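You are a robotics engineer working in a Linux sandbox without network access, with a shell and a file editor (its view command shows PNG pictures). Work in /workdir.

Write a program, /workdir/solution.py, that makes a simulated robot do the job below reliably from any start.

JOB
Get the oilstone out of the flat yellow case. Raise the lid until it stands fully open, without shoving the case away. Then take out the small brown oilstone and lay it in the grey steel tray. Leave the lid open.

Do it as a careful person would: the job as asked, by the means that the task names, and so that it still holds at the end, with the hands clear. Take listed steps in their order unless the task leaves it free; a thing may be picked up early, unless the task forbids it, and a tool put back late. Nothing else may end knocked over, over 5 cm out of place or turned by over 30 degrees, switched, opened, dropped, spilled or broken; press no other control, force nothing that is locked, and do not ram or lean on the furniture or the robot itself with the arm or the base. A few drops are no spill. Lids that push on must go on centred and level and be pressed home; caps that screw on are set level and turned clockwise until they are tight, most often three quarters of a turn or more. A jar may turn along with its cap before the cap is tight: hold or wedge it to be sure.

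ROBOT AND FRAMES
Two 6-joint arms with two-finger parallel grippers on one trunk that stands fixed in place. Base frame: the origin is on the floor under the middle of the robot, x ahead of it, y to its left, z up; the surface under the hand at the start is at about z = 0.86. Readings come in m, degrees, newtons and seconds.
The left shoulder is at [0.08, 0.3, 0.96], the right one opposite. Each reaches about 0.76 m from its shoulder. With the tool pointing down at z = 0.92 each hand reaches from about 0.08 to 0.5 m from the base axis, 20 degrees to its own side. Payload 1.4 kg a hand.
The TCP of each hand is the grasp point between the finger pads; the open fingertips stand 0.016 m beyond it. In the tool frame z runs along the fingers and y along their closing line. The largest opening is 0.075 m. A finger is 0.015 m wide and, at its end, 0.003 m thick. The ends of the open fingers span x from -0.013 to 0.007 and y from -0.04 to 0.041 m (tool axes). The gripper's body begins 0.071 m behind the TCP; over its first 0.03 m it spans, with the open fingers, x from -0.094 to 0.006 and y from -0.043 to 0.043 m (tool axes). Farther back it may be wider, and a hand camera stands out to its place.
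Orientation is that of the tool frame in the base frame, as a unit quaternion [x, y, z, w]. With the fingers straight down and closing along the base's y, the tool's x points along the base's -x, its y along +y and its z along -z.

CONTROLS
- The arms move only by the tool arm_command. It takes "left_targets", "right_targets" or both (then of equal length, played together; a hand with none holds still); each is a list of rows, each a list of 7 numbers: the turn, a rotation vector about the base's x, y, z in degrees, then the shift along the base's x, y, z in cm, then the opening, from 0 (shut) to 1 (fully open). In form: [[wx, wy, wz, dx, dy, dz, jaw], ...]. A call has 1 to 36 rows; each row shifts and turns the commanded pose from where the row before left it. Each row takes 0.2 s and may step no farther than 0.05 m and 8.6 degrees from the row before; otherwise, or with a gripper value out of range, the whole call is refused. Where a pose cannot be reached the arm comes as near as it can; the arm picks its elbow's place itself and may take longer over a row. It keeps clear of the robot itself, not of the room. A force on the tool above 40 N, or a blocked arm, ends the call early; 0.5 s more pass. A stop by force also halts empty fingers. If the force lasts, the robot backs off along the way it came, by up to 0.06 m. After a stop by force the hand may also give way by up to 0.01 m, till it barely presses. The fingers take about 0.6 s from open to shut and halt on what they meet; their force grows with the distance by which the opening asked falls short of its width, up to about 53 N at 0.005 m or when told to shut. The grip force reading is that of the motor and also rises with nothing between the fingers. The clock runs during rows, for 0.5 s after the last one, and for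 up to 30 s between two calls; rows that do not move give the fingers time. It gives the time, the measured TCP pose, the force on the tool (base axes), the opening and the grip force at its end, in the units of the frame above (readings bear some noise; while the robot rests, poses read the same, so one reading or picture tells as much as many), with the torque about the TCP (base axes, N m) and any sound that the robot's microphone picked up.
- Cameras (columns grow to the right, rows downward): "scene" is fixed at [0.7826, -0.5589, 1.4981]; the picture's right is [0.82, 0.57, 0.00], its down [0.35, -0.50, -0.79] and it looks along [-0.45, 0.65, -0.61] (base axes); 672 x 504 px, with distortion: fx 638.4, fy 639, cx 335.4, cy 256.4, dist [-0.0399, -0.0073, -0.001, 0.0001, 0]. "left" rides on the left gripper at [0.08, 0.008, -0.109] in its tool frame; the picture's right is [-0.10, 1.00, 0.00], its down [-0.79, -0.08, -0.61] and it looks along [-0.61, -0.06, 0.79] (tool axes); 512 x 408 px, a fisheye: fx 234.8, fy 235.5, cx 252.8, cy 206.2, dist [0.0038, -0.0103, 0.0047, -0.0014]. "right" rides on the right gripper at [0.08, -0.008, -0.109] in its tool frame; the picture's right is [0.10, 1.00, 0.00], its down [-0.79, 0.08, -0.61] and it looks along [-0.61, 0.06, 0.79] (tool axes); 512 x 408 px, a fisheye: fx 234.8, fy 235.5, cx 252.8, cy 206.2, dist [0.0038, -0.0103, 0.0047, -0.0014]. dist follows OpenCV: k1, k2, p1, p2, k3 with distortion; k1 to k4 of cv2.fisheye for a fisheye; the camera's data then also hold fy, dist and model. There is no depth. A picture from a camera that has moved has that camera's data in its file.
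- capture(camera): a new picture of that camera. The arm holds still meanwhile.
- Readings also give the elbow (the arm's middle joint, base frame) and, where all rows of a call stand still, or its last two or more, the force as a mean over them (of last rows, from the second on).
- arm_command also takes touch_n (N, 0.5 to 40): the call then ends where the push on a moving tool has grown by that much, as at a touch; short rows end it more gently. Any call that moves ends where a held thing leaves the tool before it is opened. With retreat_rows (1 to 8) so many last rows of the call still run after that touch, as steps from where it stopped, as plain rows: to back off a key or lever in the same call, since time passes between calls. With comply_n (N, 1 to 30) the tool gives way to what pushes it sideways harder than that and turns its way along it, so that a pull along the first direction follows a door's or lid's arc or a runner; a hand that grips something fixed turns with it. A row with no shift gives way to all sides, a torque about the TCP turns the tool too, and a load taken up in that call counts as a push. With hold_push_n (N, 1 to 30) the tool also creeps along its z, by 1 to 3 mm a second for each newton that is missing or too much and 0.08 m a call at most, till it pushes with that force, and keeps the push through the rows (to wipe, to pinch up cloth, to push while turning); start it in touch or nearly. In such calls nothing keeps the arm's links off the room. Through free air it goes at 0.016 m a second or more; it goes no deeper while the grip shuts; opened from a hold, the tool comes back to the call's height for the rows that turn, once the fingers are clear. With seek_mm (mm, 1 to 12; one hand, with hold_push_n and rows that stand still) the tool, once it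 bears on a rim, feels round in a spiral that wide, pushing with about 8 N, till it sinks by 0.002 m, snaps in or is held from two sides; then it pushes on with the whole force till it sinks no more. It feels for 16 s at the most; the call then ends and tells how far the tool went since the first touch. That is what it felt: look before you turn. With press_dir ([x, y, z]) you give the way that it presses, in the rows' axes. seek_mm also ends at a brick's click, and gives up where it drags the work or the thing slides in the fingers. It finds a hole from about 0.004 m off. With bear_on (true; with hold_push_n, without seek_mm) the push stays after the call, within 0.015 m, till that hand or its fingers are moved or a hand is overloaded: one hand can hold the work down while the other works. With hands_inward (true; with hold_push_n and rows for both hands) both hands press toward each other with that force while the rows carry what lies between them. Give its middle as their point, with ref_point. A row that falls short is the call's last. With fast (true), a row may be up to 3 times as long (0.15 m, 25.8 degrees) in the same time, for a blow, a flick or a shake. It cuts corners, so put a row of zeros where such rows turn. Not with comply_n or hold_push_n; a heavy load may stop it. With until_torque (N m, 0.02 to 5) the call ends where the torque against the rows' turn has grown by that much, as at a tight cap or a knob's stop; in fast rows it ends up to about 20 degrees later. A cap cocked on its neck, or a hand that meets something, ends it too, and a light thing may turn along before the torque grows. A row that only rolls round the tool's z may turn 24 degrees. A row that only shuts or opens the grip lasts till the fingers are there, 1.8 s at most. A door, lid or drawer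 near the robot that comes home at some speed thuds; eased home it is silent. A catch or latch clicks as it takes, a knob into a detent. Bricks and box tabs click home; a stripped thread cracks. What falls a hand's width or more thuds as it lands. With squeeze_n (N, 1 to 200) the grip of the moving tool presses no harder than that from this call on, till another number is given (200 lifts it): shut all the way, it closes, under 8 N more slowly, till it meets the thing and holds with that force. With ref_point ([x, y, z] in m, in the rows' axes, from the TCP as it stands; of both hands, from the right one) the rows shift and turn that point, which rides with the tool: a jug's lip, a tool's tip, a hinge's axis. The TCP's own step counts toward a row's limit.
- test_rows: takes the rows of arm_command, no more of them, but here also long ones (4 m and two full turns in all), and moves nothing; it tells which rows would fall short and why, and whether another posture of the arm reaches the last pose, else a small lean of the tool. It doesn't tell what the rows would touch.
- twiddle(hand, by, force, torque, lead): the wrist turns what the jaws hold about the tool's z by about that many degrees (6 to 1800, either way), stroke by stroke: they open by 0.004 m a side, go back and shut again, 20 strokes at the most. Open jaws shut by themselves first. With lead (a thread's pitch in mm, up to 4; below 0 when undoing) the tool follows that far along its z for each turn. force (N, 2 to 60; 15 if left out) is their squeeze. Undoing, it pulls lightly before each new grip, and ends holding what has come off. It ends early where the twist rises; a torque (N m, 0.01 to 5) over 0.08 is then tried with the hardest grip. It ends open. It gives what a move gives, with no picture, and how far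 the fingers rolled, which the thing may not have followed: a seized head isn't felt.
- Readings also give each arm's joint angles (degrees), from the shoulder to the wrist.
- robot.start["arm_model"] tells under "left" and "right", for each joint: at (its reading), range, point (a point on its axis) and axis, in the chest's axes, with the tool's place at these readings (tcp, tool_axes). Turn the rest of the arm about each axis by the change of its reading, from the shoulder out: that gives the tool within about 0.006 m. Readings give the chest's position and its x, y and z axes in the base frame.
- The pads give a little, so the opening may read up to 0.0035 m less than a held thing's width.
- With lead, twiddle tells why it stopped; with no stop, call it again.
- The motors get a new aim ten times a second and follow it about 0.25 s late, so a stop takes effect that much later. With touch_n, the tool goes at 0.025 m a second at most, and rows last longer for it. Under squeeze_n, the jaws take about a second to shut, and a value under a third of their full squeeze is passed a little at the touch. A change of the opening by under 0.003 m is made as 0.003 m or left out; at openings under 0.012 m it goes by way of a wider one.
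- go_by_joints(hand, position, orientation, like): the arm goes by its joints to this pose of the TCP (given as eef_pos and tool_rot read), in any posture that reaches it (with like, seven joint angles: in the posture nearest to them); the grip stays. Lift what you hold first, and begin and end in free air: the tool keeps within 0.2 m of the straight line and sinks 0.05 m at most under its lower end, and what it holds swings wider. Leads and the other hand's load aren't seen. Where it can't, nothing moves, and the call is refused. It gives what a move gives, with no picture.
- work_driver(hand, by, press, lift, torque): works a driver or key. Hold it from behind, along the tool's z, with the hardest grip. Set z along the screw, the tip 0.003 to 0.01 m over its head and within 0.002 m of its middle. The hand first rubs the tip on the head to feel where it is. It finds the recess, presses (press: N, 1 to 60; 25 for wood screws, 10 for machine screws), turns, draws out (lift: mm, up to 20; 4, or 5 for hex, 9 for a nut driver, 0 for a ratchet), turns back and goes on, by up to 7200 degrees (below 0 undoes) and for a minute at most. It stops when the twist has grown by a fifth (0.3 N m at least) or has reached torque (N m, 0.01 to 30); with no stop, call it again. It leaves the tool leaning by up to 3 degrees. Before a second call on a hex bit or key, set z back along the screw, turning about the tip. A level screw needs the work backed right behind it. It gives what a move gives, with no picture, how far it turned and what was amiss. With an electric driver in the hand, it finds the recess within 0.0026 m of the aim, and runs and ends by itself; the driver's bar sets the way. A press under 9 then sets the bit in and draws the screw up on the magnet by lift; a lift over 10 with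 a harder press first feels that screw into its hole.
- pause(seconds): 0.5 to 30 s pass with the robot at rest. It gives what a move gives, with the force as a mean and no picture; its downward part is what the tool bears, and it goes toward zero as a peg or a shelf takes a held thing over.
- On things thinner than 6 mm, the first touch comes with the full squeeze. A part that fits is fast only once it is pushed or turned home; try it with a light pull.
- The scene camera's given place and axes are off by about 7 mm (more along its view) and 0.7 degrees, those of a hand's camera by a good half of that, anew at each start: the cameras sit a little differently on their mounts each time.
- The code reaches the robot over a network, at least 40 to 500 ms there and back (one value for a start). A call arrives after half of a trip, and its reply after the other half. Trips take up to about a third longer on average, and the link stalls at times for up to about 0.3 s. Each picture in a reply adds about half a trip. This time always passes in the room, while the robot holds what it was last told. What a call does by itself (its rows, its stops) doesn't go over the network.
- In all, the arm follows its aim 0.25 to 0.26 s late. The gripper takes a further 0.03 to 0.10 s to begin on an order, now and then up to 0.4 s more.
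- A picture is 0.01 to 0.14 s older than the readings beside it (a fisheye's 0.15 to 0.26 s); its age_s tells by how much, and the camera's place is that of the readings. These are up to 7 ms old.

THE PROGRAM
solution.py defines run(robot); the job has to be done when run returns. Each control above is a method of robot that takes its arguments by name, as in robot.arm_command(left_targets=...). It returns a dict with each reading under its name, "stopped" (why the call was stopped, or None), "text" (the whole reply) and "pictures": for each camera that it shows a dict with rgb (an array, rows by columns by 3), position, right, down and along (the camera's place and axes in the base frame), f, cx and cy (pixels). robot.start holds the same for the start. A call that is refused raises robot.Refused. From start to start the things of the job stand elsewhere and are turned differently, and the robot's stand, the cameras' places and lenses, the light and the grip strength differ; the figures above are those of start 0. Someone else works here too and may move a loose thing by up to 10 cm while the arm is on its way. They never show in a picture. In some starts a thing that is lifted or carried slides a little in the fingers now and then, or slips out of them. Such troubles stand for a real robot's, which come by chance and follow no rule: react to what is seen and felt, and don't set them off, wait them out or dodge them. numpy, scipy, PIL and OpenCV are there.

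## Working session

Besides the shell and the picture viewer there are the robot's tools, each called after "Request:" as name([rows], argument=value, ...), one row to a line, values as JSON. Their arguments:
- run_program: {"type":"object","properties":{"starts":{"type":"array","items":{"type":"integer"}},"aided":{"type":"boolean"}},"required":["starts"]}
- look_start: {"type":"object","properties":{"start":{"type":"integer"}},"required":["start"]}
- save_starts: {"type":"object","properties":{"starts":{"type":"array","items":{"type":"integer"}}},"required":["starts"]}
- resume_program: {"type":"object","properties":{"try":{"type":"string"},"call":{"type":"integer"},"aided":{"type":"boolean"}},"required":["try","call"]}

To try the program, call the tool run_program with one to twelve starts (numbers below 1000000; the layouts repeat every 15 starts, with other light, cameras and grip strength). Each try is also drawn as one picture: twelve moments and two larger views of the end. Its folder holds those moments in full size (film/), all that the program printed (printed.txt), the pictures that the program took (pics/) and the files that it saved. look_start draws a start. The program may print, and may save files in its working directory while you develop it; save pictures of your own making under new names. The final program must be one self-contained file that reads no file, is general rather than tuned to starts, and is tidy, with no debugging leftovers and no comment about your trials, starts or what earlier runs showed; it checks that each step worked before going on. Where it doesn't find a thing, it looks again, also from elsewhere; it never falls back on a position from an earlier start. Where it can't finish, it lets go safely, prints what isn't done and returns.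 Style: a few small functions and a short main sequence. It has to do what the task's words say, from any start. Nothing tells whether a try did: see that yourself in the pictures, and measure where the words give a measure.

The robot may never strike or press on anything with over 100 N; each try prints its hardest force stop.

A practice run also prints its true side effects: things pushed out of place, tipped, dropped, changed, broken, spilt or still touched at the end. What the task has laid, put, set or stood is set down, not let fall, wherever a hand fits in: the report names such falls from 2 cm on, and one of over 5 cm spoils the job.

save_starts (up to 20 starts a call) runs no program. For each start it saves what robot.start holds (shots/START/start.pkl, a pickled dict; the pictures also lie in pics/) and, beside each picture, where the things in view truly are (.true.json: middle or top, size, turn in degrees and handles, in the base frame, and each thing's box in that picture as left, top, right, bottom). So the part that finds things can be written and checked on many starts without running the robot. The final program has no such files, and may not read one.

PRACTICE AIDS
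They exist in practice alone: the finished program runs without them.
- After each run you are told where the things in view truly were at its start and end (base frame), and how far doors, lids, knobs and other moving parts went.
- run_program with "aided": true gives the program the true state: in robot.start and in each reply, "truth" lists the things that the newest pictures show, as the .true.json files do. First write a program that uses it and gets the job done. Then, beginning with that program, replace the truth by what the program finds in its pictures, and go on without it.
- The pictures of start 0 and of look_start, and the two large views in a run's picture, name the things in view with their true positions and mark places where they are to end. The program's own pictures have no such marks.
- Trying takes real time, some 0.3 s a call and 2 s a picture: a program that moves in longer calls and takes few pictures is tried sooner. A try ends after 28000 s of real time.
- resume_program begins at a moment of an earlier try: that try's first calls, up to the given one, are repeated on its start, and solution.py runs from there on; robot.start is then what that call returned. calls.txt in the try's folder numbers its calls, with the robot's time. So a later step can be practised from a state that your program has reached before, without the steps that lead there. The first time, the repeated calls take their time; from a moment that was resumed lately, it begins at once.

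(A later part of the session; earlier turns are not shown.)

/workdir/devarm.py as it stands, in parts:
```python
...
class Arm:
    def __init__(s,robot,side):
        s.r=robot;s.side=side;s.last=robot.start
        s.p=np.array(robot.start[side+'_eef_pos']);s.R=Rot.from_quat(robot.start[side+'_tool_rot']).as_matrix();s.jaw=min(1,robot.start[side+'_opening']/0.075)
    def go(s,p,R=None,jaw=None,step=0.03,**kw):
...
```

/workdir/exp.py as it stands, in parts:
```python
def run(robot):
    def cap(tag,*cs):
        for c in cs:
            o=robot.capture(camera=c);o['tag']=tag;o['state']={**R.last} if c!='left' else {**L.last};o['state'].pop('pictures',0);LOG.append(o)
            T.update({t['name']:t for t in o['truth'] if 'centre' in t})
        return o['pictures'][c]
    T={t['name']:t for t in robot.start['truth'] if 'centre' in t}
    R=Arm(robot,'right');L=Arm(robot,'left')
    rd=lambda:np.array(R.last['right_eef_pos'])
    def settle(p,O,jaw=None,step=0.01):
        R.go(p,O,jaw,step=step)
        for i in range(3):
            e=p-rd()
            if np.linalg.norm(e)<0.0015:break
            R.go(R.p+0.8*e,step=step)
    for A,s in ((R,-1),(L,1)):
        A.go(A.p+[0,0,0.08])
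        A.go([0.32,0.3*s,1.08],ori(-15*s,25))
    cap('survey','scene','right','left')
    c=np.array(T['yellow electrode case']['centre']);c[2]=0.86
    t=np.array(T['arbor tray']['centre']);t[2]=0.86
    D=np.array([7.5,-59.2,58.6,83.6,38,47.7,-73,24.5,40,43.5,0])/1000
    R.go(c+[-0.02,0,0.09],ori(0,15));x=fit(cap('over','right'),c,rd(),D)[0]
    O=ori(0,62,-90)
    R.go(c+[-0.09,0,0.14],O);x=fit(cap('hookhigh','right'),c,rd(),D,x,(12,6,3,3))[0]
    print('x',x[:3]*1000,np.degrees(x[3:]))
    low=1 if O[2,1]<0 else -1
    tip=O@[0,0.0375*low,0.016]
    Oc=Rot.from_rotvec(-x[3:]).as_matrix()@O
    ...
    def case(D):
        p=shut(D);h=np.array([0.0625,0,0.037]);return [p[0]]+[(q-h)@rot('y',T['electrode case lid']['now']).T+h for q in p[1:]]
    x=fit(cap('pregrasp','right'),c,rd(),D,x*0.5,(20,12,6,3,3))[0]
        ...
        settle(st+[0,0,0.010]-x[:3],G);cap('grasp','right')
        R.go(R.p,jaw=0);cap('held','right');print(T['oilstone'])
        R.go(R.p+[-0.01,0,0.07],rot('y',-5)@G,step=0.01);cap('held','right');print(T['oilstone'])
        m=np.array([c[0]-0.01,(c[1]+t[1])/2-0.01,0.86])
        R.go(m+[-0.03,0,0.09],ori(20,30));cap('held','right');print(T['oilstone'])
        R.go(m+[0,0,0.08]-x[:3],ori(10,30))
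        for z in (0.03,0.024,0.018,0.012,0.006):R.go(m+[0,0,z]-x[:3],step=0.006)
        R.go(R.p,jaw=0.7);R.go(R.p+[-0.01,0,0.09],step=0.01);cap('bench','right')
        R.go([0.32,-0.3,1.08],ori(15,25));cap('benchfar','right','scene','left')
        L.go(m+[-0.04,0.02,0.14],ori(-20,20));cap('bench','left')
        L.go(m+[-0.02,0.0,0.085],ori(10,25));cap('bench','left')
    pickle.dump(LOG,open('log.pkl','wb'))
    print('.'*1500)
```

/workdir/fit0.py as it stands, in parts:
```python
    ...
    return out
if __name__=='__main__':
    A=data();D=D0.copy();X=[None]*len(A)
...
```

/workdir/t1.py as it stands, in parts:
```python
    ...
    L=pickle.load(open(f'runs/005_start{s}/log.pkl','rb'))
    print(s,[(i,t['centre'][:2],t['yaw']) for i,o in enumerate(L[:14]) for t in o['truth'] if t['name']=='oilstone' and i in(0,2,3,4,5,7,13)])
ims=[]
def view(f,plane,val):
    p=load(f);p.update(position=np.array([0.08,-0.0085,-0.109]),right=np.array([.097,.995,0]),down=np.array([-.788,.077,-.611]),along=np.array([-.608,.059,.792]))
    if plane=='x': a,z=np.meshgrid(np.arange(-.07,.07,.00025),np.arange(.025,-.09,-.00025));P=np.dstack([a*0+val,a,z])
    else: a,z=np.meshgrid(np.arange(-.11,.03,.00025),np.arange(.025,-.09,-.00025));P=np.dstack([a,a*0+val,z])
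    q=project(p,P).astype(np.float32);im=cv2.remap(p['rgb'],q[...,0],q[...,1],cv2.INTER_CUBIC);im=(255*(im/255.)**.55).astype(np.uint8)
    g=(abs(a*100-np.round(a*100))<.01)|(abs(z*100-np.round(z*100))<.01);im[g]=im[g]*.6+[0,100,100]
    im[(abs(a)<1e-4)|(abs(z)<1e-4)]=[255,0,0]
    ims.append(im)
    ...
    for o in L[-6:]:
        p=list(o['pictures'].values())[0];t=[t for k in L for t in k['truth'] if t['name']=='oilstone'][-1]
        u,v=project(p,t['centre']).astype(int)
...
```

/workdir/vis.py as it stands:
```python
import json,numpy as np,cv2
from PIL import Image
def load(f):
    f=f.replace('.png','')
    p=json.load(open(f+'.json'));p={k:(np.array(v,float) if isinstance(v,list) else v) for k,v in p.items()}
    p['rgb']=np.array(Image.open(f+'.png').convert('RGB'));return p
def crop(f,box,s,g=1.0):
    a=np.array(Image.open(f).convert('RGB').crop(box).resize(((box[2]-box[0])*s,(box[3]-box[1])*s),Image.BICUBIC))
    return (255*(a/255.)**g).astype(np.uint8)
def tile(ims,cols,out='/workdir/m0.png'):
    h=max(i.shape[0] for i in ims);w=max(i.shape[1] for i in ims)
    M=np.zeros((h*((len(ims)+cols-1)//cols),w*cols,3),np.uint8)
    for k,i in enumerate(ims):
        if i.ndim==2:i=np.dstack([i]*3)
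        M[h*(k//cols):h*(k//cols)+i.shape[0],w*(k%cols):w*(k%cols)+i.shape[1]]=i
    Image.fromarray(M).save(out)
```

View /workdir/m0.png

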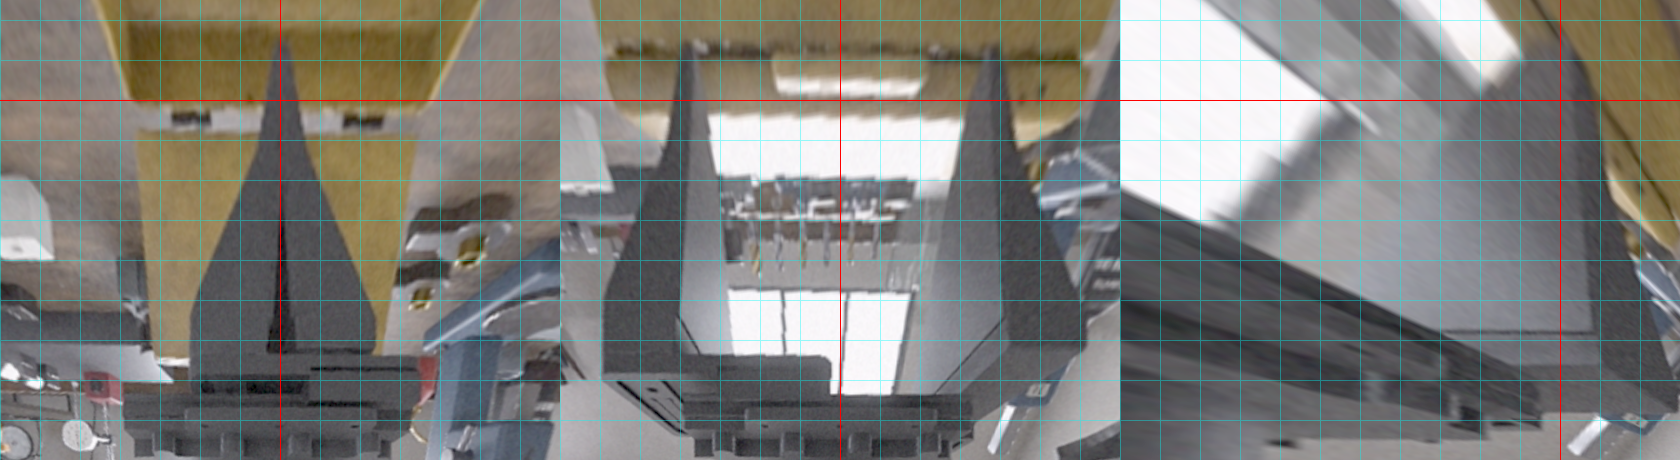

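View /workdir/m1.png

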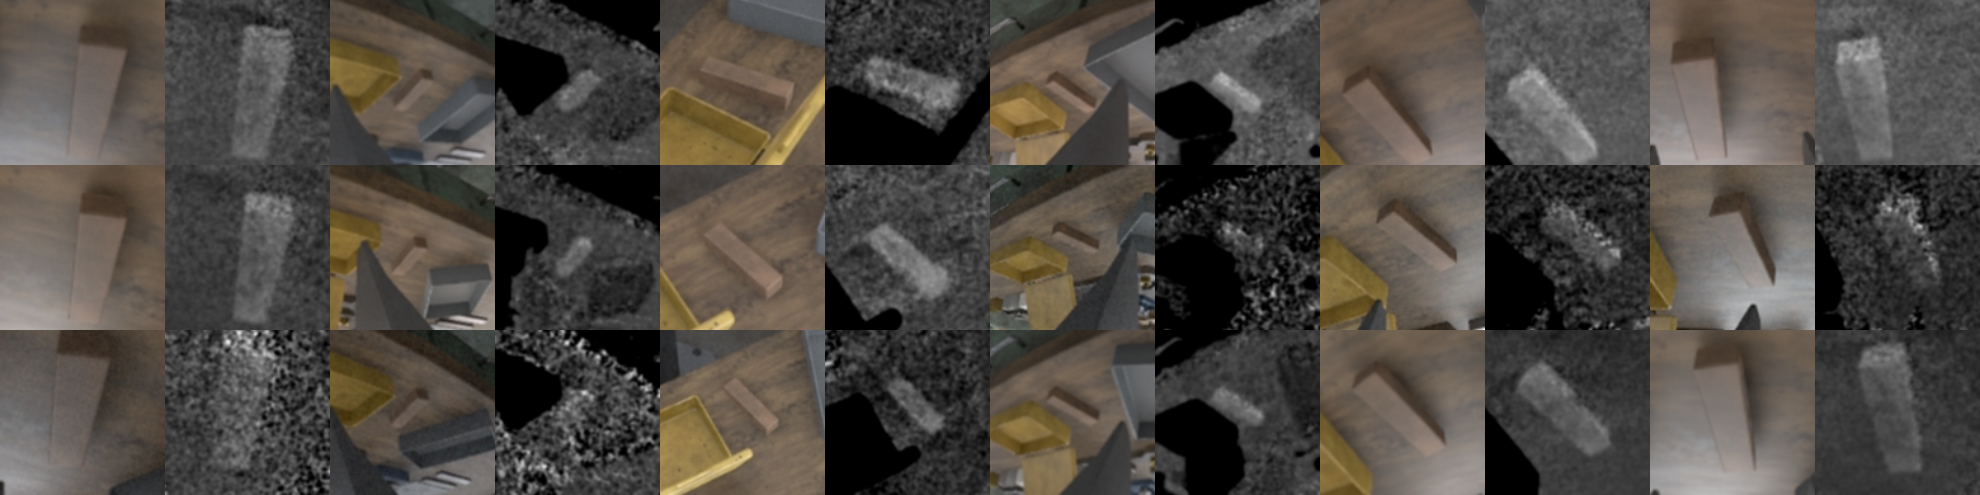

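```bash
mkdir -p /workdir/src; cd /workdir; cat > src/a_shapes.py <<'E'
"""Open the yellow case and lay the oilstone in the grey steel tray.

Things are found by fitting their outlines to the pictures; the same fit tells how far a hand
truly is from its readings. A finger pad lifts the lid by its lip. The stone goes straight to
the tray if one arm reaches both, and otherwise by way of a bare spot on the bench.
Lengths are in metres and angles in degrees. A pose is a position and a rotation matrix.
"""
from collections import namedtuple
from itertools import product

import cv2
import numpy as np
from scipy.spatial.transform import Rotation

BENCH = 0.86
FLOOR = 0.003                                # the bottom of the case or tray, over the bench
SIZE = {"case": (0.12, 0.17, 0.036), "tray": (0.2, 0.13, 0.04), "stone": (0.1, 0.025, 0.022)}
WALL = 0.003
HINGE = np.array([0.0625, 0, 0.037])         # in the case's frame, whose x runs from lip to hinge
LID_OPEN = 110
JAW, FINGERTIP = 0.075, 0.016
UP = np.array([0.0, 0, 1])
DOWN = np.diag([-1.0, 1, -1])                # the tool with its fingers straight down

# angle: how far the case's lid is open, or how steeply the stone leans; rise: its lowest point
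Thing = namedtuple("Thing", "kind x y yaw angle rise", defaults=(0.0, 0.0))


class Setback(Exception):
    """A step did not go as planned."""


# ---------------------------------------------------------------- shapes

def turn(axis, degrees):
    """The rotation matrix about a named axis, or a stack of them."""
    vector = np.multiply.outer(np.radians(degrees), np.eye(3)["xyz".index(axis)])
    return Rotation.from_rotvec(vector).as_matrix()


def carried(pose, points):
    """Points of a frame in base coordinates, for one pose of that frame or a stack of poses."""
    return pose[0][..., None, :] + points @ np.swapaxes(pose[1], -1, -2)


def block(xs, ys, zs):
    return np.array(list(product(xs, ys, zs)), float)


def frame(thing):
    """The pose of the stone's middle, or of the middle of a container's underside."""
    place, axes = np.array([thing.x, thing.y, BENCH + thing.rise]), turn("z", thing.yaw)
    if thing.kind == "stone":
        axes = axes @ turn("y", -thing.angle)
        place[2] += abs(axes[2]) @ SIZE["stone"] / 2
    return place, axes


def lid_frame(case):
    place, axes = frame(case)
    return place + axes @ HINGE, axes @ turn("y", case.angle)


def rounded_body(kind, radius):
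    length, width, height = SIZE[kind]
    corner = [(length / 2 - radius * (1 - np.cos(a)), width / 2 - radius * (1 - np.sin(a)))
              for a in np.radians([0, 45, 90])]
    return np.vstack([block((-x, x), (-y, y), (0, height)) for x, y in corner])


BODY = {"case": rounded_body("case", 0.0075), "tray": rounded_body("tray", 0.0075),
        "stone": block((-1, 1), (-1, 1), (-1, 1)) * SIZE["stone"] / 2}
LID = [block((-0.1217, -0.004), (-0.0836, 0.0836), (0.001, 0.0107)),
       block((-0.1355, -0.12), (-0.0245, 0.0245), (0.003, 0.0065))]      # the slab and its lip


def convex_parts(thing):
    parts = [carried(frame(thing), BODY[thing.kind])]
    if thing.kind == "case":
        parts += [carried(lid_frame(thing), part) for part in LID]
    return parts


def obstacles(things):
    """The containers' walls and the lid, as boxes: (pose, low corner, high corner)."""
    boxes = []
    for thing in things:
        if thing.kind == "stone":
            continue
        high = np.multiply(SIZE[thing.kind], (0.5, 0.5, 1))
        place, axes = frame(thing)
        for facing in (axes, axes @ turn("z", 180)):
            boxes.append(((place, facing), np.array([high[0] - WALL, -high[1], 0]), high))
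            boxes.append(((place, facing), np.array([-high[0], high[1] - WALL, 0]), high))
        if thing.kind == "case":
            boxes += [(lid_frame(thing), part.min(0), part.max(0)) for part in LID]
    return boxes


def clearance(points, boxes):
    """The least distance from a set of points (or each of a stack of sets) to the boxes."""
    least = np.full(points.shape[:-2], np.inf)
    for (place, axes), low, high in boxes:
        local = (points - place) @ axes
        outside = np.maximum(np.maximum(low - local, local - high), 0)
        least = np.minimum(least, np.sqrt((outside ** 2).sum(-1).min(-1)))
    return least


def hidden(eye, points, boxes):
    """Which points lie behind one of the boxes, as seen from the eye."""
    behind = np.zeros(len(points), bool)
    for (place, axes), low, high in boxes:
        origin, ray = (eye - place) @ axes, (points - eye) @ axes + 1e-12
        a, b = (low - 0.002 - origin) / ray, (high + 0.002 - origin) / ray
        enter, leave = np.minimum(a, b).max(1), np.maximum(a, b).min(1)
        behind |= (enter < leave) & (enter < 1) & (leave > 0)
    return behind


def hand_parts(opening):
    """Points on the two wedge-shaped fingers and on the gripper's body, in the tool frame."""
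    sections = [(FINGERTIP, -0.006, 0.004, 0.0025), (0.008, -0.014, 0.006, 0.0035),
                (0, -0.023, 0.007, 0.0045), (-0.008, -0.033, 0.007, 0.006),
                (-0.018, -0.046, 0.007, 0.008), (-0.03, -0.061, 0.007, 0.012),
                (-0.043, -0.077, 0.008, 0.017), (-0.056, -0.094, 0.008, 0.022),
                (-0.071, -0.094, 0.008, 0.022)]                  # z, least x, most x, thickness
    finger = np.vstack([block(np.linspace(back, front, 3), (opening / 2, opening / 2 + thick), [z])
                        for z, back, front, thick in sections])
    body = block((-0.094, -0.044, 0.006), (-0.043, 0, 0.043), (-0.062, -0.1))
    return [finger, finger * [1, -1, 1], body]


def hand_points(opening):
    wrist = block((-0.085, -0.005), (-0.04, 0.04), (-0.135, -0.17))
    camera = block((0.065, 0.095), (-0.022, 0.022), (-0.095, -0.125))
    return np.vstack(hand_parts(opening) + [wrist, camera])


E
cat > src/b_see.py <<'E'
# ---------------------------------------------------------------- seeing

def sample(image, pixels):
    """The image at these pixel positions (a table of them); NaN outside it."""
    pixels = pixels.astype(np.float32)
    return cv2.remap(image, pixels[..., 0], pixels[..., 1], cv2.INTER_LINEAR,
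                     borderValue=(np.nan,) * 3)


def colour_maps(rgb):
    """For each material, how much each pixel looks like it, from 0 to 1."""
    def shares(blur):
        smooth = cv2.GaussianBlur(rgb, (0, 0), blur)
        return np.moveaxis(smooth / (smooth.sum(2, keepdims=True) + 15), 2, 0)

    def ramp(value, none, full):
        return np.clip((value - none) / (full - none), 0, 1).astype(np.float32)

    r, g, b = shares(0.9)
    maps = {"case": ramp(g - b, 0.08, 0.16), "tray": ramp(r - b, 0.07, -0.03)}
    r, g, b = shares(1.6)
    rust = r - 2 * g + b
    wood = (r - b > 0.06) & (abs(rust - 0.01) < 0.05)
    rust -= np.median(rust[wood]) if wood.any() else 0
    maps["stone"] = ramp(rust, -0.012, 0.03) * ramp(rust, 0.16, 0.1) * ramp(r - b, -0.02, 0.04)
    maps["wood"] = ramp(r - b, 0.03, 0.07) * ramp(abs(rust), 0.07, 0.04)
    return maps


class View:
    """A picture. Its camera may be off by an error: a rise, and two tilts about the pivot."""

    def __init__(self, picture, pivot, doubt, error=(0, 0, 0), covered=()):
        self.picture, self.pivot, self.doubt = picture, np.array(pivot), np.array(doubt)
        self.error = np.array(error, float)
        self.rgb = np.asarray(picture["rgb"], np.float32)
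        blind = np.zeros(self.rgb.shape[:2], np.uint8)
        if picture.get("model") == "fisheye":
            blind[:] = 1
            cv2.circle(blind, (round(picture["cx"]), round(picture["cy"])), blind.shape[1] // 2, 0, -1)
        for part in covered:
            cv2.fillConvexPoly(blind, cv2.convexHull(self.project(part, (0, 0, 0)).astype(np.int32)), 1)
        blind = cv2.dilate(blind, np.ones((11, 11), np.uint8)) > 0
        self.maps = {name: np.where(blind, np.float32(np.nan), likeness)
                     for name, likeness in colour_maps(self.rgb).items()}

    def camera(self, error=None):
        rise, *tilts = self.error if error is None else error
        tilt = Rotation.from_rotvec([*tilts, 0], degrees=True).as_matrix()
        axes = np.array([self.picture[name] for name in ("right", "down", "along")]).T
        return self.pivot + rise * UP + tilt @ (self.picture["position"] - self.pivot), tilt @ axes

    def project(self, points, error=None):
        eye, axes = self.camera(error)
        x, y, z = np.moveaxis((points - eye) @ axes, -1, 0)
        lens = self.picture
        k = lens.get("dist", np.zeros(5))
        if lens.get("model") == "fisheye":
            radius = np.hypot(x, y) + 1e-12
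            angle = np.arctan2(radius, z)
            scale = angle * np.polyval([*k[3::-1], 1], np.minimum(angle, 1.4) ** 2) / radius
            u, v = x * scale, y * scale
        else:
            x, y = x / np.maximum(z, 0.01), y / np.maximum(z, 0.01)
            r2 = np.minimum(x * x + y * y, 1)
            scale = np.polyval([k[4], k[1], k[0], 1], r2) + 2 * (k[2] * y + k[3] * x)
            u, v = x * scale + k[3] * r2, y * scale + k[2] * r2
        return np.stack([lens["f"] * u + lens["cx"], lens.get("fy", lens["f"]) * v + lens["cy"]], -1)


def search(view, kind, around, radius, count):
    """The likeliest places of a thing: where its footprint, but not the surround, has its colour."""
    length, width, height = SIZE[kind]
    cell, levels = (0.003, (0.6, 1)) if kind == "stone" else (0.005, (0.1, 1))
    ticks = np.arange(-radius - length, radius + length, cell)
    dx, dy = np.meshgrid(ticks, ticks)
    ground = np.dstack([around[0] + dx, around[1] + dy, np.full_like(dx, BENCH)])
    above = np.min([sample(view.maps[kind], view.project(ground + level * height * UP))
                    for level in levels], 0)
    above = np.nan_to_num(above, nan=0.35)
    reach = round(0.75 * length / cell)
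    kernel_y, kernel_x = np.mgrid[-reach:reach + 1, -reach:reach + 1] * cell
    yaws, scores = np.arange(-90, 90, 6.0), []
    for yaw in yaws:
        local = abs(np.dstack([kernel_x, kernel_y]) @ turn("z", yaw)[:2, :2])
        beyond = (local - [length / 2, width / 2]).max(2)
        inside, ring = beyond < 0, (beyond > cell) & (beyond < 5 * cell)
        scores.append(cv2.filter2D(above, -1, inside / inside.sum() - 0.8 * ring / ring.sum()))
    score, best_yaw = np.max(scores, 0), yaws[np.argmax(scores, 0)]
    score[np.hypot(dx, dy) > radius] = 0
    places = []
    while len(places) < count and score.max() > 0.25:
        peak = np.unravel_index(score.argmax(), score.shape)
        places.append(Thing(kind, *ground[peak][:2], best_yaw[peak]))
        score[np.hypot(dx - dx[peak], dy - dy[peak]) < length / 2] = 0
    return places


def outline(view, thing, error, boxes):
    """Samples of a thing's visible outline: weights on its vertices, pixels, outward normals."""
    parts = convex_parts(thing)
    vertices, (eye, _) = np.vstack(parts), view.camera(error)
    facing = Rotation.align_vectors([UP], [vertices.mean(0) - eye])[0].as_matrix()

    def flatten(points):
        local = (points - eye) @ facing.T
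        return (1000 * local[:, :2] / np.maximum(local[:, 2:], 1e-3)).astype(np.float32)

    flat, corners, unit = flatten(vertices), view.project(vertices, error), np.eye(len(vertices))
    starts = np.cumsum([0] + [len(part) for part in parts])
    hulls = [a + cv2.convexHull(flat[a:b], returnPoints=False).ravel()
             for a, b in zip(starts, starts[1:])]
    weights, ways = [np.zeros((0, len(vertices)))], [np.zeros((0, 3))]
    for hull in hulls:
        for i, j in zip(hull, np.roll(hull, -1)):
            count = min(round(np.linalg.norm(corners[i] - corners[j]) / 3), 40)
            mixes = unit[i] + np.outer((np.arange(count) + 0.5) / max(count, 1), unit[j] - unit[i])
            bare = [all(other is hull or cv2.pointPolygonTest(flat[other], spot.tolist(), True) < -15
                        for other in hulls) for spot in flatten(mixes @ vertices)]
            weights.append(mixes[bare])
            ways.append(np.tile(vertices[j] - vertices[i], (sum(bare), 1)))
    weights, ways = np.vstack(weights), np.vstack(ways)
    points = weights @ vertices
    pixels = view.project(points, error)
    normals = (view.project(points + 1e-3 * ways, error) - pixels)[:, ::-1] * [1, -1]
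    normals /= np.linalg.norm(normals, axis=1, keepdims=True)
    seen = ~hidden(eye, points, boxes)
    return weights[seen], pixels[seen], normals[seen]


def find_edges(view, kind, pixels, normals, reach):
    """How far along each normal the thing's colour ends, and how sharply (NaN: out of sight)."""
    if not len(pixels):
        return np.zeros(0), np.zeros(0)
    steps, span = np.arange(-reach - 4, reach + 4.1, 0.5), 8
    profile = sample(view.maps[kind], pixels[:, None] + steps[:, None] * normals[:, None])
    means = np.lib.stride_tricks.sliding_window_view(profile, span, axis=1).mean(2)
    drop, steps = means[:, :-span] - means[:, span:], steps[span - 1:-span] + 0.25
    best = (np.nan_to_num(drop) - 0.1 * abs(steps) / reach).argmax(1)
    offset, sharpness = steps[best], drop[np.arange(len(best)), best]
    # The edge proper lies where the colour is half way between that inside and that outside.
    across = offset[:, None] + np.arange(-3, 3.1, 0.5)
    colours = np.nan_to_num(sample(view.rgb, pixels[:, None] + across[..., None] * normals[:, None]))
    outer = colours[:, -3:].mean(1, keepdims=True)
    contrast = colours[:, :3].mean(1, keepdims=True) - outer
    power = (contrast ** 2).sum(2)
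    share = np.clip(((colours - outer) * contrast).sum(2) / (power + 1), 0, 1)
    return offset + (share.sum(1) / 2 - 3.25) * (power[:, 0] > 200), sharpness


def fit(view, things, others=(), reaches=(16, 10, 6, 4, 3)):
    """Fit the things' outlines, and the camera's error with them.

    Returns the things, the error and the share of the outline that lies on an edge.
    """
    doubt = np.concatenate([view.doubt] + [[0.04, 0.04, 20, 10 * (t.angle != 0), 0] for t in things])
    guess = np.concatenate([view.error] + [t[1:] for t in things])
    boxes = [obstacles(o for o in (*things, *others) if o.kind != t.kind) for t in things]

    def unpack(change):
        state = guess + doubt * change
        return [Thing(t.kind, *row) for t, row in zip(things, state[3:].reshape(-1, 5))], state[:3]

    def misses(change):
        moved, error = unpack(change)
        points = np.vstack([w @ np.vstack(convex_parts(t)) for w, t in zip(weights, moved)])
        return ((view.project(points, error) - pixels) * normals).sum(1) - offsets

    change, unit = np.zeros(len(guess)), np.eye(len(guess))
    for reach in reaches:
        moved, error = unpack(change)
        weights, pixels, normals = zip(*[outline(view, t, error, b) for t, b in zip(moved, boxes)])
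        offsets, sharpness = np.hstack([find_edges(view, t.kind, p, n, reach)
                                        for t, p, n in zip(moved, pixels, normals)])
        pixels, normals = np.vstack(pixels), np.vstack(normals)
        miss = misses(change)
        slopes = np.array([(misses(change + 1e-3 * e) - miss) / 1e-3 for e in unit])
        for _ in range(6):
            trusted = slopes * (sharpness > 0.2) / (1 + (4 * miss / reach) ** 2) / reach ** 2 * 4
            step = -np.linalg.solve(trusted @ slopes.T + unit, trusted @ miss + change)
            change, miss = change + step, miss + step @ slopes
    on_edge = (sharpness > 0.2) * np.exp(-(miss / 2) ** 2)
    return *unpack(change), on_edge.sum() / (np.isfinite(sharpness).sum() + 12)


E
cat > ev.py <<'E'
import pickle,glob,sys,time,numpy as np,cv2
exec(open('src/a_shapes.py').read()+open('src/b_see.py').read())
from vis import tile
NAME={'case':'yellow electrode case','tray':'arbor tray','stone':'oilstone'}
def truethings(T):
    o={}
    for k,n in NAME.items():
        if n in T:
            t=T[n];o[k]=Thing(k,*t['centre'][:2],t['yaw']+(90 if k=='case' else 0),T['electrode case lid']['now'] if k=='case' else t['tilt'],t['foot_top_z'][0]-.86)
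    return o
def mkview(o):
    cam,p=list(o['pictures'].items())[0]
    if cam=='scene': return cam,View(p,p['position'],(0.006,0.5,0.5))
    st=o['state'];pose=(np.array(st[cam+'_eef_pos']),Rotation.from_quat(st[cam+'_tool_rot']).as_matrix())
    return cam,View(p,pose[0],(0.01,3,3),covered=[carried(pose,q) for q in hand_parts(st[cam+'_opening'])])
def items(pat):
    for f in sorted(glob.glob(pat)):
        L=pickle.load(open(f,'rb'));T={}
        for o in L[::-1]: T.update({t['name']:t for t in o['truth'] if 'centre' in t})
        for i,o in enumerate(L):
            T.update({t['name']:t for t in o['truth'] if 'centre' in t})
            yield f.split('/')[1],i,o,truethings(T)
def draw(view,things,error,label='',others=()):
    im=(255*(view.rgb/255)**.7).astype(np.uint8)
    im[np.isnan(view.maps['case'])]//=2
    for t in things:
        for q in outline(view,t,error,obstacles(o for o in (*things,*others) if o.kind!=t.kind))[1]: cv2.circle(im,tuple(np.round(q).astype(int).tolist()),0,(0,255,255),-1)
    cv2.putText(im,label,(2,im.shape[0]-6),0,.5,(255,255,0));return cv2.resize(im,(512,408))
def diff(a,b): return np.round([(a.x-b.x)*1000,(a.y-b.y)*1000,(a.yaw-b.yaw+90)%180-90,a.angle-b.angle],1)
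if __name__=='__main__':
    np.set_printoptions(suppress=True,linewidth=200,precision=1)
    kind=sys.argv[1];tags=sys.argv[2].split(',');ims=[];R={}
    for run,i,o,T in items('runs/00[45]_*/log.pkl'):
        if o['tag'] not in tags:continue
        cam,v=mkview(o);t0=time.time();tr=T[kind]
        wide=o['tag'] in('survey','benchfar')
        C=search(v,kind,(0.5,0) if wide else (tr.x+.02,tr.y-.02),0.45 if wide else 0.13,4 if wide else 2)
        F=[fit(v,[c._replace(angle=tr.angle,rise=tr.rise)],[] if kind!='stone' else [T['case']]) for c in C]
        F.sort(key=lambda f:-f[2])
        if not F: print(run,i,o['tag'],cam,'none');ims.append(draw(v,[],None,f'{run} {i}'));continue
        d=diff(F[0][0][0],tr);false=[f[2] for f in F if np.hypot(*diff(f[0][0],tr)[:2])>40]
        bad=np.hypot(*d[:2])>22 or abs(d[2])>5 or F[0][2]<.5
        if bad: print(run,i,o['tag'],cam,d,F[0][1]*[1000,1,1],[round(float(f[2]),2) for f in F]);ims.append(draw(v,F[0][0],F[0][1],f'{run} {i}'))
        else: R.setdefault((o['tag'],cam),[]).append([np.hypot(*d[:2]),abs(d[2]),abs(d[3]),-100*F[0][2],100*max(false+[0]),time.time()-t0])
    for k,v in R.items():print(k,len(v),np.max(v,0))
    if ims:tile(ims[:8],4)
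E
python3 ev.py case survey,over,hookhigh,hooklow,hookhigh2,open,open2,pregrasp,bench,tray; cp m0.png m1.png; python3 ev.py tray survey,tray,traylow,bench,benchfar,open2
```

```text
004_start14 0 survey scene [12.8 15.5 -0.4  0. ] [-1.1 -0.   0.2] [0.49, 0.39, 0.38, 0.0]
004_start14 1 survey right [41.8 19.  81.5  0. ] [ 2.2  1.  -0.2] [0.32, 0.23, 0.1, 0.0]
004_start14 2 survey left [ 28.9 -43.7   0.8   0. ] [-0.8  0.4  2.3] [0.62, 0.54, 0.53, 0.5]
004_start14 5 hooklow right [  90.1 -107.5   87.3    0. ] [10.9 -4.   1.5] [0.4, 0.3]
004_start2 5 hooklow right [ 26.2 -20.1 -86.4   0. ] [ 7.2 -0.7 -2.5] [0.32, 0.14]
004_start3 2 survey left [25.7 -5.8  1.1  0. ] [-1.8  1.2  1.7] [0.69, 0.66, 0.64, 0.58]
004_start3 5 hooklow right [ 19.9 -26.   71.6   0. ] [ 2.9  0.  -5.9] [0.3, 0.26]
004_start4 0 survey scene none
004_start4 5 hooklow right [ 26.  -25.9  77.6   0. ] [-4.3  3.7 -2. ] [0.53, 0.48]
004_start7 5 hooklow right [ 45.9 -81.5 -86.8   0. ] [ 7.  -3.6  2.3] [0.37, 0.34]
004_start9 5 hooklow right [  49.  -101.8  -88.4    0. ] [ 6.6 -4.3  4.9] [0.35, 0.3]
005_start0 4 hookhigh right [ 46.5 -56.2  86.9   0. ] [14.4  2.7 -1.8] [0.57, 0.43]
005_start0 5 hooklow right [ 74.  -96.1 -89.3   0. ] [10.9 -1.4  1.6] [0.38, 0.34]
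005_start0 14 open2 left [  2.9 -24.6  -2.9  -0.4] [-1.2 -0.7  2.8] [0.79, 0.56]
005_start0 16 pregrasp right [ 34.3  -8.4 -84.3  -4.7] [ 1.1  2.  -4.8] [0.35, 0.05]
005_start11 2 survey left [ 51.4 -11.5   4.4   0. ] [-3.2  2.6  1.5] [0.66, 0.57, 0.54, 0.5]
005_start11 4 hookhigh right [ 54.4 -55.2  87.8   0. ] [16.6  3.6 -1.8] [0.56, 0.42]
005_start11 5 hooklow right [ 82.  -95.7 -89.5   0. ] [11.6 -0.6  1.6] [0.37, 0.33]
005_start11 14 open2 left [112.5 -63.8  84.4   0.6] [-0.3  1.  -2.2] [0.33, 0.31]
005_start7 4 hookhigh right [ 50.3 -56.   86.5   0. ] [13.4  1.2 -2. ] [0.45, 0.37]
005_start7 5 hooklow right [ 31.8 -38.7  79.6   0. ] [-0.9  2.9 -0.8] [0.42, 0.34]
005_start8 0 survey scene [-10.  20.  -6.   0.] [0. 0. 0.] [0.0, 0.0, 0.0, 0.0]
005_start8 5 hooklow right [-73.2 -28.8 -74.    0. ] [ 2.3 -6.4  2.8] [0.25, 0.25]
005_start8 16 pregrasp right [162.   -8.7  88.8   0. ] [-6.2 -2.5  1.4] [0.24, 0.11]
('over', 'right') 10 [ 13.3   3.6   0.  -63.   20.    0.1]
('hookhigh', 'right') 7 [ 14.5   3.2   0.  -63.1  47.2   0.1]
('hookhigh2', 'right') 6 [ 12.7   2.8   0.  -64.9  39.8   0.1]
('tray', 'left') 6 [ 17.1   2.1   0.  -68.8  27.9   0.1]
('survey', 'scene') 7 [ 19.1   0.9   0.  -67.4  67.9   0.3]
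('survey', 'right') 9 [ 14.    3.    0.  -55.4  62.7   0.3]
('survey', 'left') 7 [ 12.5   2.8   0.  -68.4  62.2   0.2]
('open', 'right') 4 [ 17.1   1.9   4.6 -70.6  36.2   0.1]
('open2', 'right') 4 [ 12.1   2.4   1.6 -77.8  34.9   0.1]
('open2', 'scene') 4 [ 21.4   0.8   1.3 -76.9  11.5   0.1]
('bench', 'right') 4 [ 16.9   2.3   2.8 -78.4  36.2   0.1]
('bench', 'left') 8 [ 21.7   4.3   4.9 -76.1  54.2   0.1]
('pregrasp', 'right') 2 [ 17.1   4.4   1.1 -52.7  22.8   0.1]
('open2', 'left') 2 [ 14.3   1.8   1.5 -77.3   0.    0. ]
004_start14 0 survey scene [22.3 32.  -0.1  0. ] [ 0.1  0.2 -0. ] [0.75, 0.49, 0.29, 0.27]
004_start14 1 survey right [34.4 -3.1 -3.   0. ] [ 0.1 -0.1  0.3] [0.62, 0.44, 0.4, 0.29]
004_start14 10 traylow scene [27.4 35.2 -0.3  0. ] [ 0.8  0.2 -0.1] [0.67, 0.18]
004_start3 1 survey right [17.4 27.7 -3.5  0. ] [ 0.4  1.5 -1.1] [0.76, 0.41, 0.37, 0.27]
004_start3 2 survey left [23.3  0.4  2.4  0. ] [-1.3  1.2  1.1] [0.77, 0.36, 0.13, 0.13]
004_start4 0 survey scene [-16.5  19.   -0.2   0. ] [ 6.   0.9 -0.3] [0.72, 0.39, 0.33, 0.18]
004_start4 10 traylow scene [-16.5  18.6   0.    0. ] [ 6.3  0.8 -0.3] [0.65, 0.2]
004_start7 1 survey right [24.3 12.3 -1.7  0. ] [-0.1 -0.1  1. ] [0.67, 0.36]
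004_start7 2 survey left [-327.8 -102.5   52.3    0. ] [-6.   4.4 -1.4] [0.32, 0.21, 0.21, 0.16]
005_start0 26 bench left [ 19.3 -11.8  -1.4   0. ] [-1.3  2.4  2.9] [0.79]
005_start7 1 survey right [24.9 13.3 -1.7  0. ] [ 0.  -0.1  1. ] [0.65, 0.38]
005_start7 2 survey left [279.6 -38.4 -28.8   0. ] [-0.4  0.4 -0.2] [0.23, 0.22, 0.21, 0.1]
005_start7 14 open2 left [-24.6  21.4 -39.6   0. ] [-1.4 -0.2  2.3] [0.2, 0.2]
005_start7 22 benchfar right [21.4 11.2 -2.5  0. ] [ 1.4 -0.1  1.7] [0.69]
005_start7 24 benchfar left [-27.6  19.7 -41.6   0. ] [-0.8 -0.4  2.6] [0.23, 0.21, 0.2, 0.1]
005_start7 26 bench left [  0.8 -39.7 -89.5   0. ] [ 0.1 -0.5 -2.4] [0.43, 0.22]
005_start8 0 survey scene [-7.7 23.1 -0.3  0. ] [3.5 0.1 0. ] [0.71, 0.42, 0.32, 0.26]
005_start8 1 survey right [25.1 -3.  -6.7  0. ] [-0.9  0.3 -2. ] [0.81, 0.41, 0.36, 0.26]
005_start8 15 open2 scene [-8.  23.3 -0.4  0. ] [3.6 0.1 0.1] [0.65, 0.2]
005_start8 22 benchfar right [29.6  3.  -5.4  0. ] [ 1.5 -0.1 -2.7] [0.8, 0.35, 0.27, 0.27]
005_start8 23 benchfar scene [-7.3 22.8 -0.4  0. ] [3.4 0.1 0. ] [0.69, 0.42, 0.31, 0.24]
('survey', 'left') 7 [ 18.2   4.7   0.  -72.3  36.6   0.1]
('tray', 'left') 6 [ 13.3   2.4   0.  -69.8  47.2   0.1]
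('traylow', 'left') 6 [ 14.6   2.7   0.  -63.7  51.3   0.1]
('survey', 'scene') 7 [ 17.4   1.1   0.  -76.9  47.9   0.2]
('survey', 'right') 5 [ 21.8   3.4   0.  -70.6  64.1   0.1]
('traylow', 'scene') 4 [ 16.    1.1   0.  -62.2  33.9   0.1]
('open2', 'right') 4 [ 21.4   4.8   0.  -62.1  56.    0.1]
('open2', 'left') 3 [ 19.7   4.3   0.  -71.4  50.9   0.1]
('open2', 'scene') 3 [ 17.2   1.2   0.  -72.2  44.6   0.1]
('bench', 'right') 4 [ 13.9   4.5   0.  -71.9  47.1   0.1]
('benchfar', 'right') 2 [ 19.3   3.7   0.  -72.9  66.7   0.1]
('benchfar', 'scene') 3 [ 17.4   1.2   0.  -76.9  47.8   0.1]
('benchfar', 'left') 3 [ 19.    4.4   0.  -73.   38.4   0.1]
('bench', 'left') 6 [ 21.1   4.4   0.  -68.8  34.    0.1]
```

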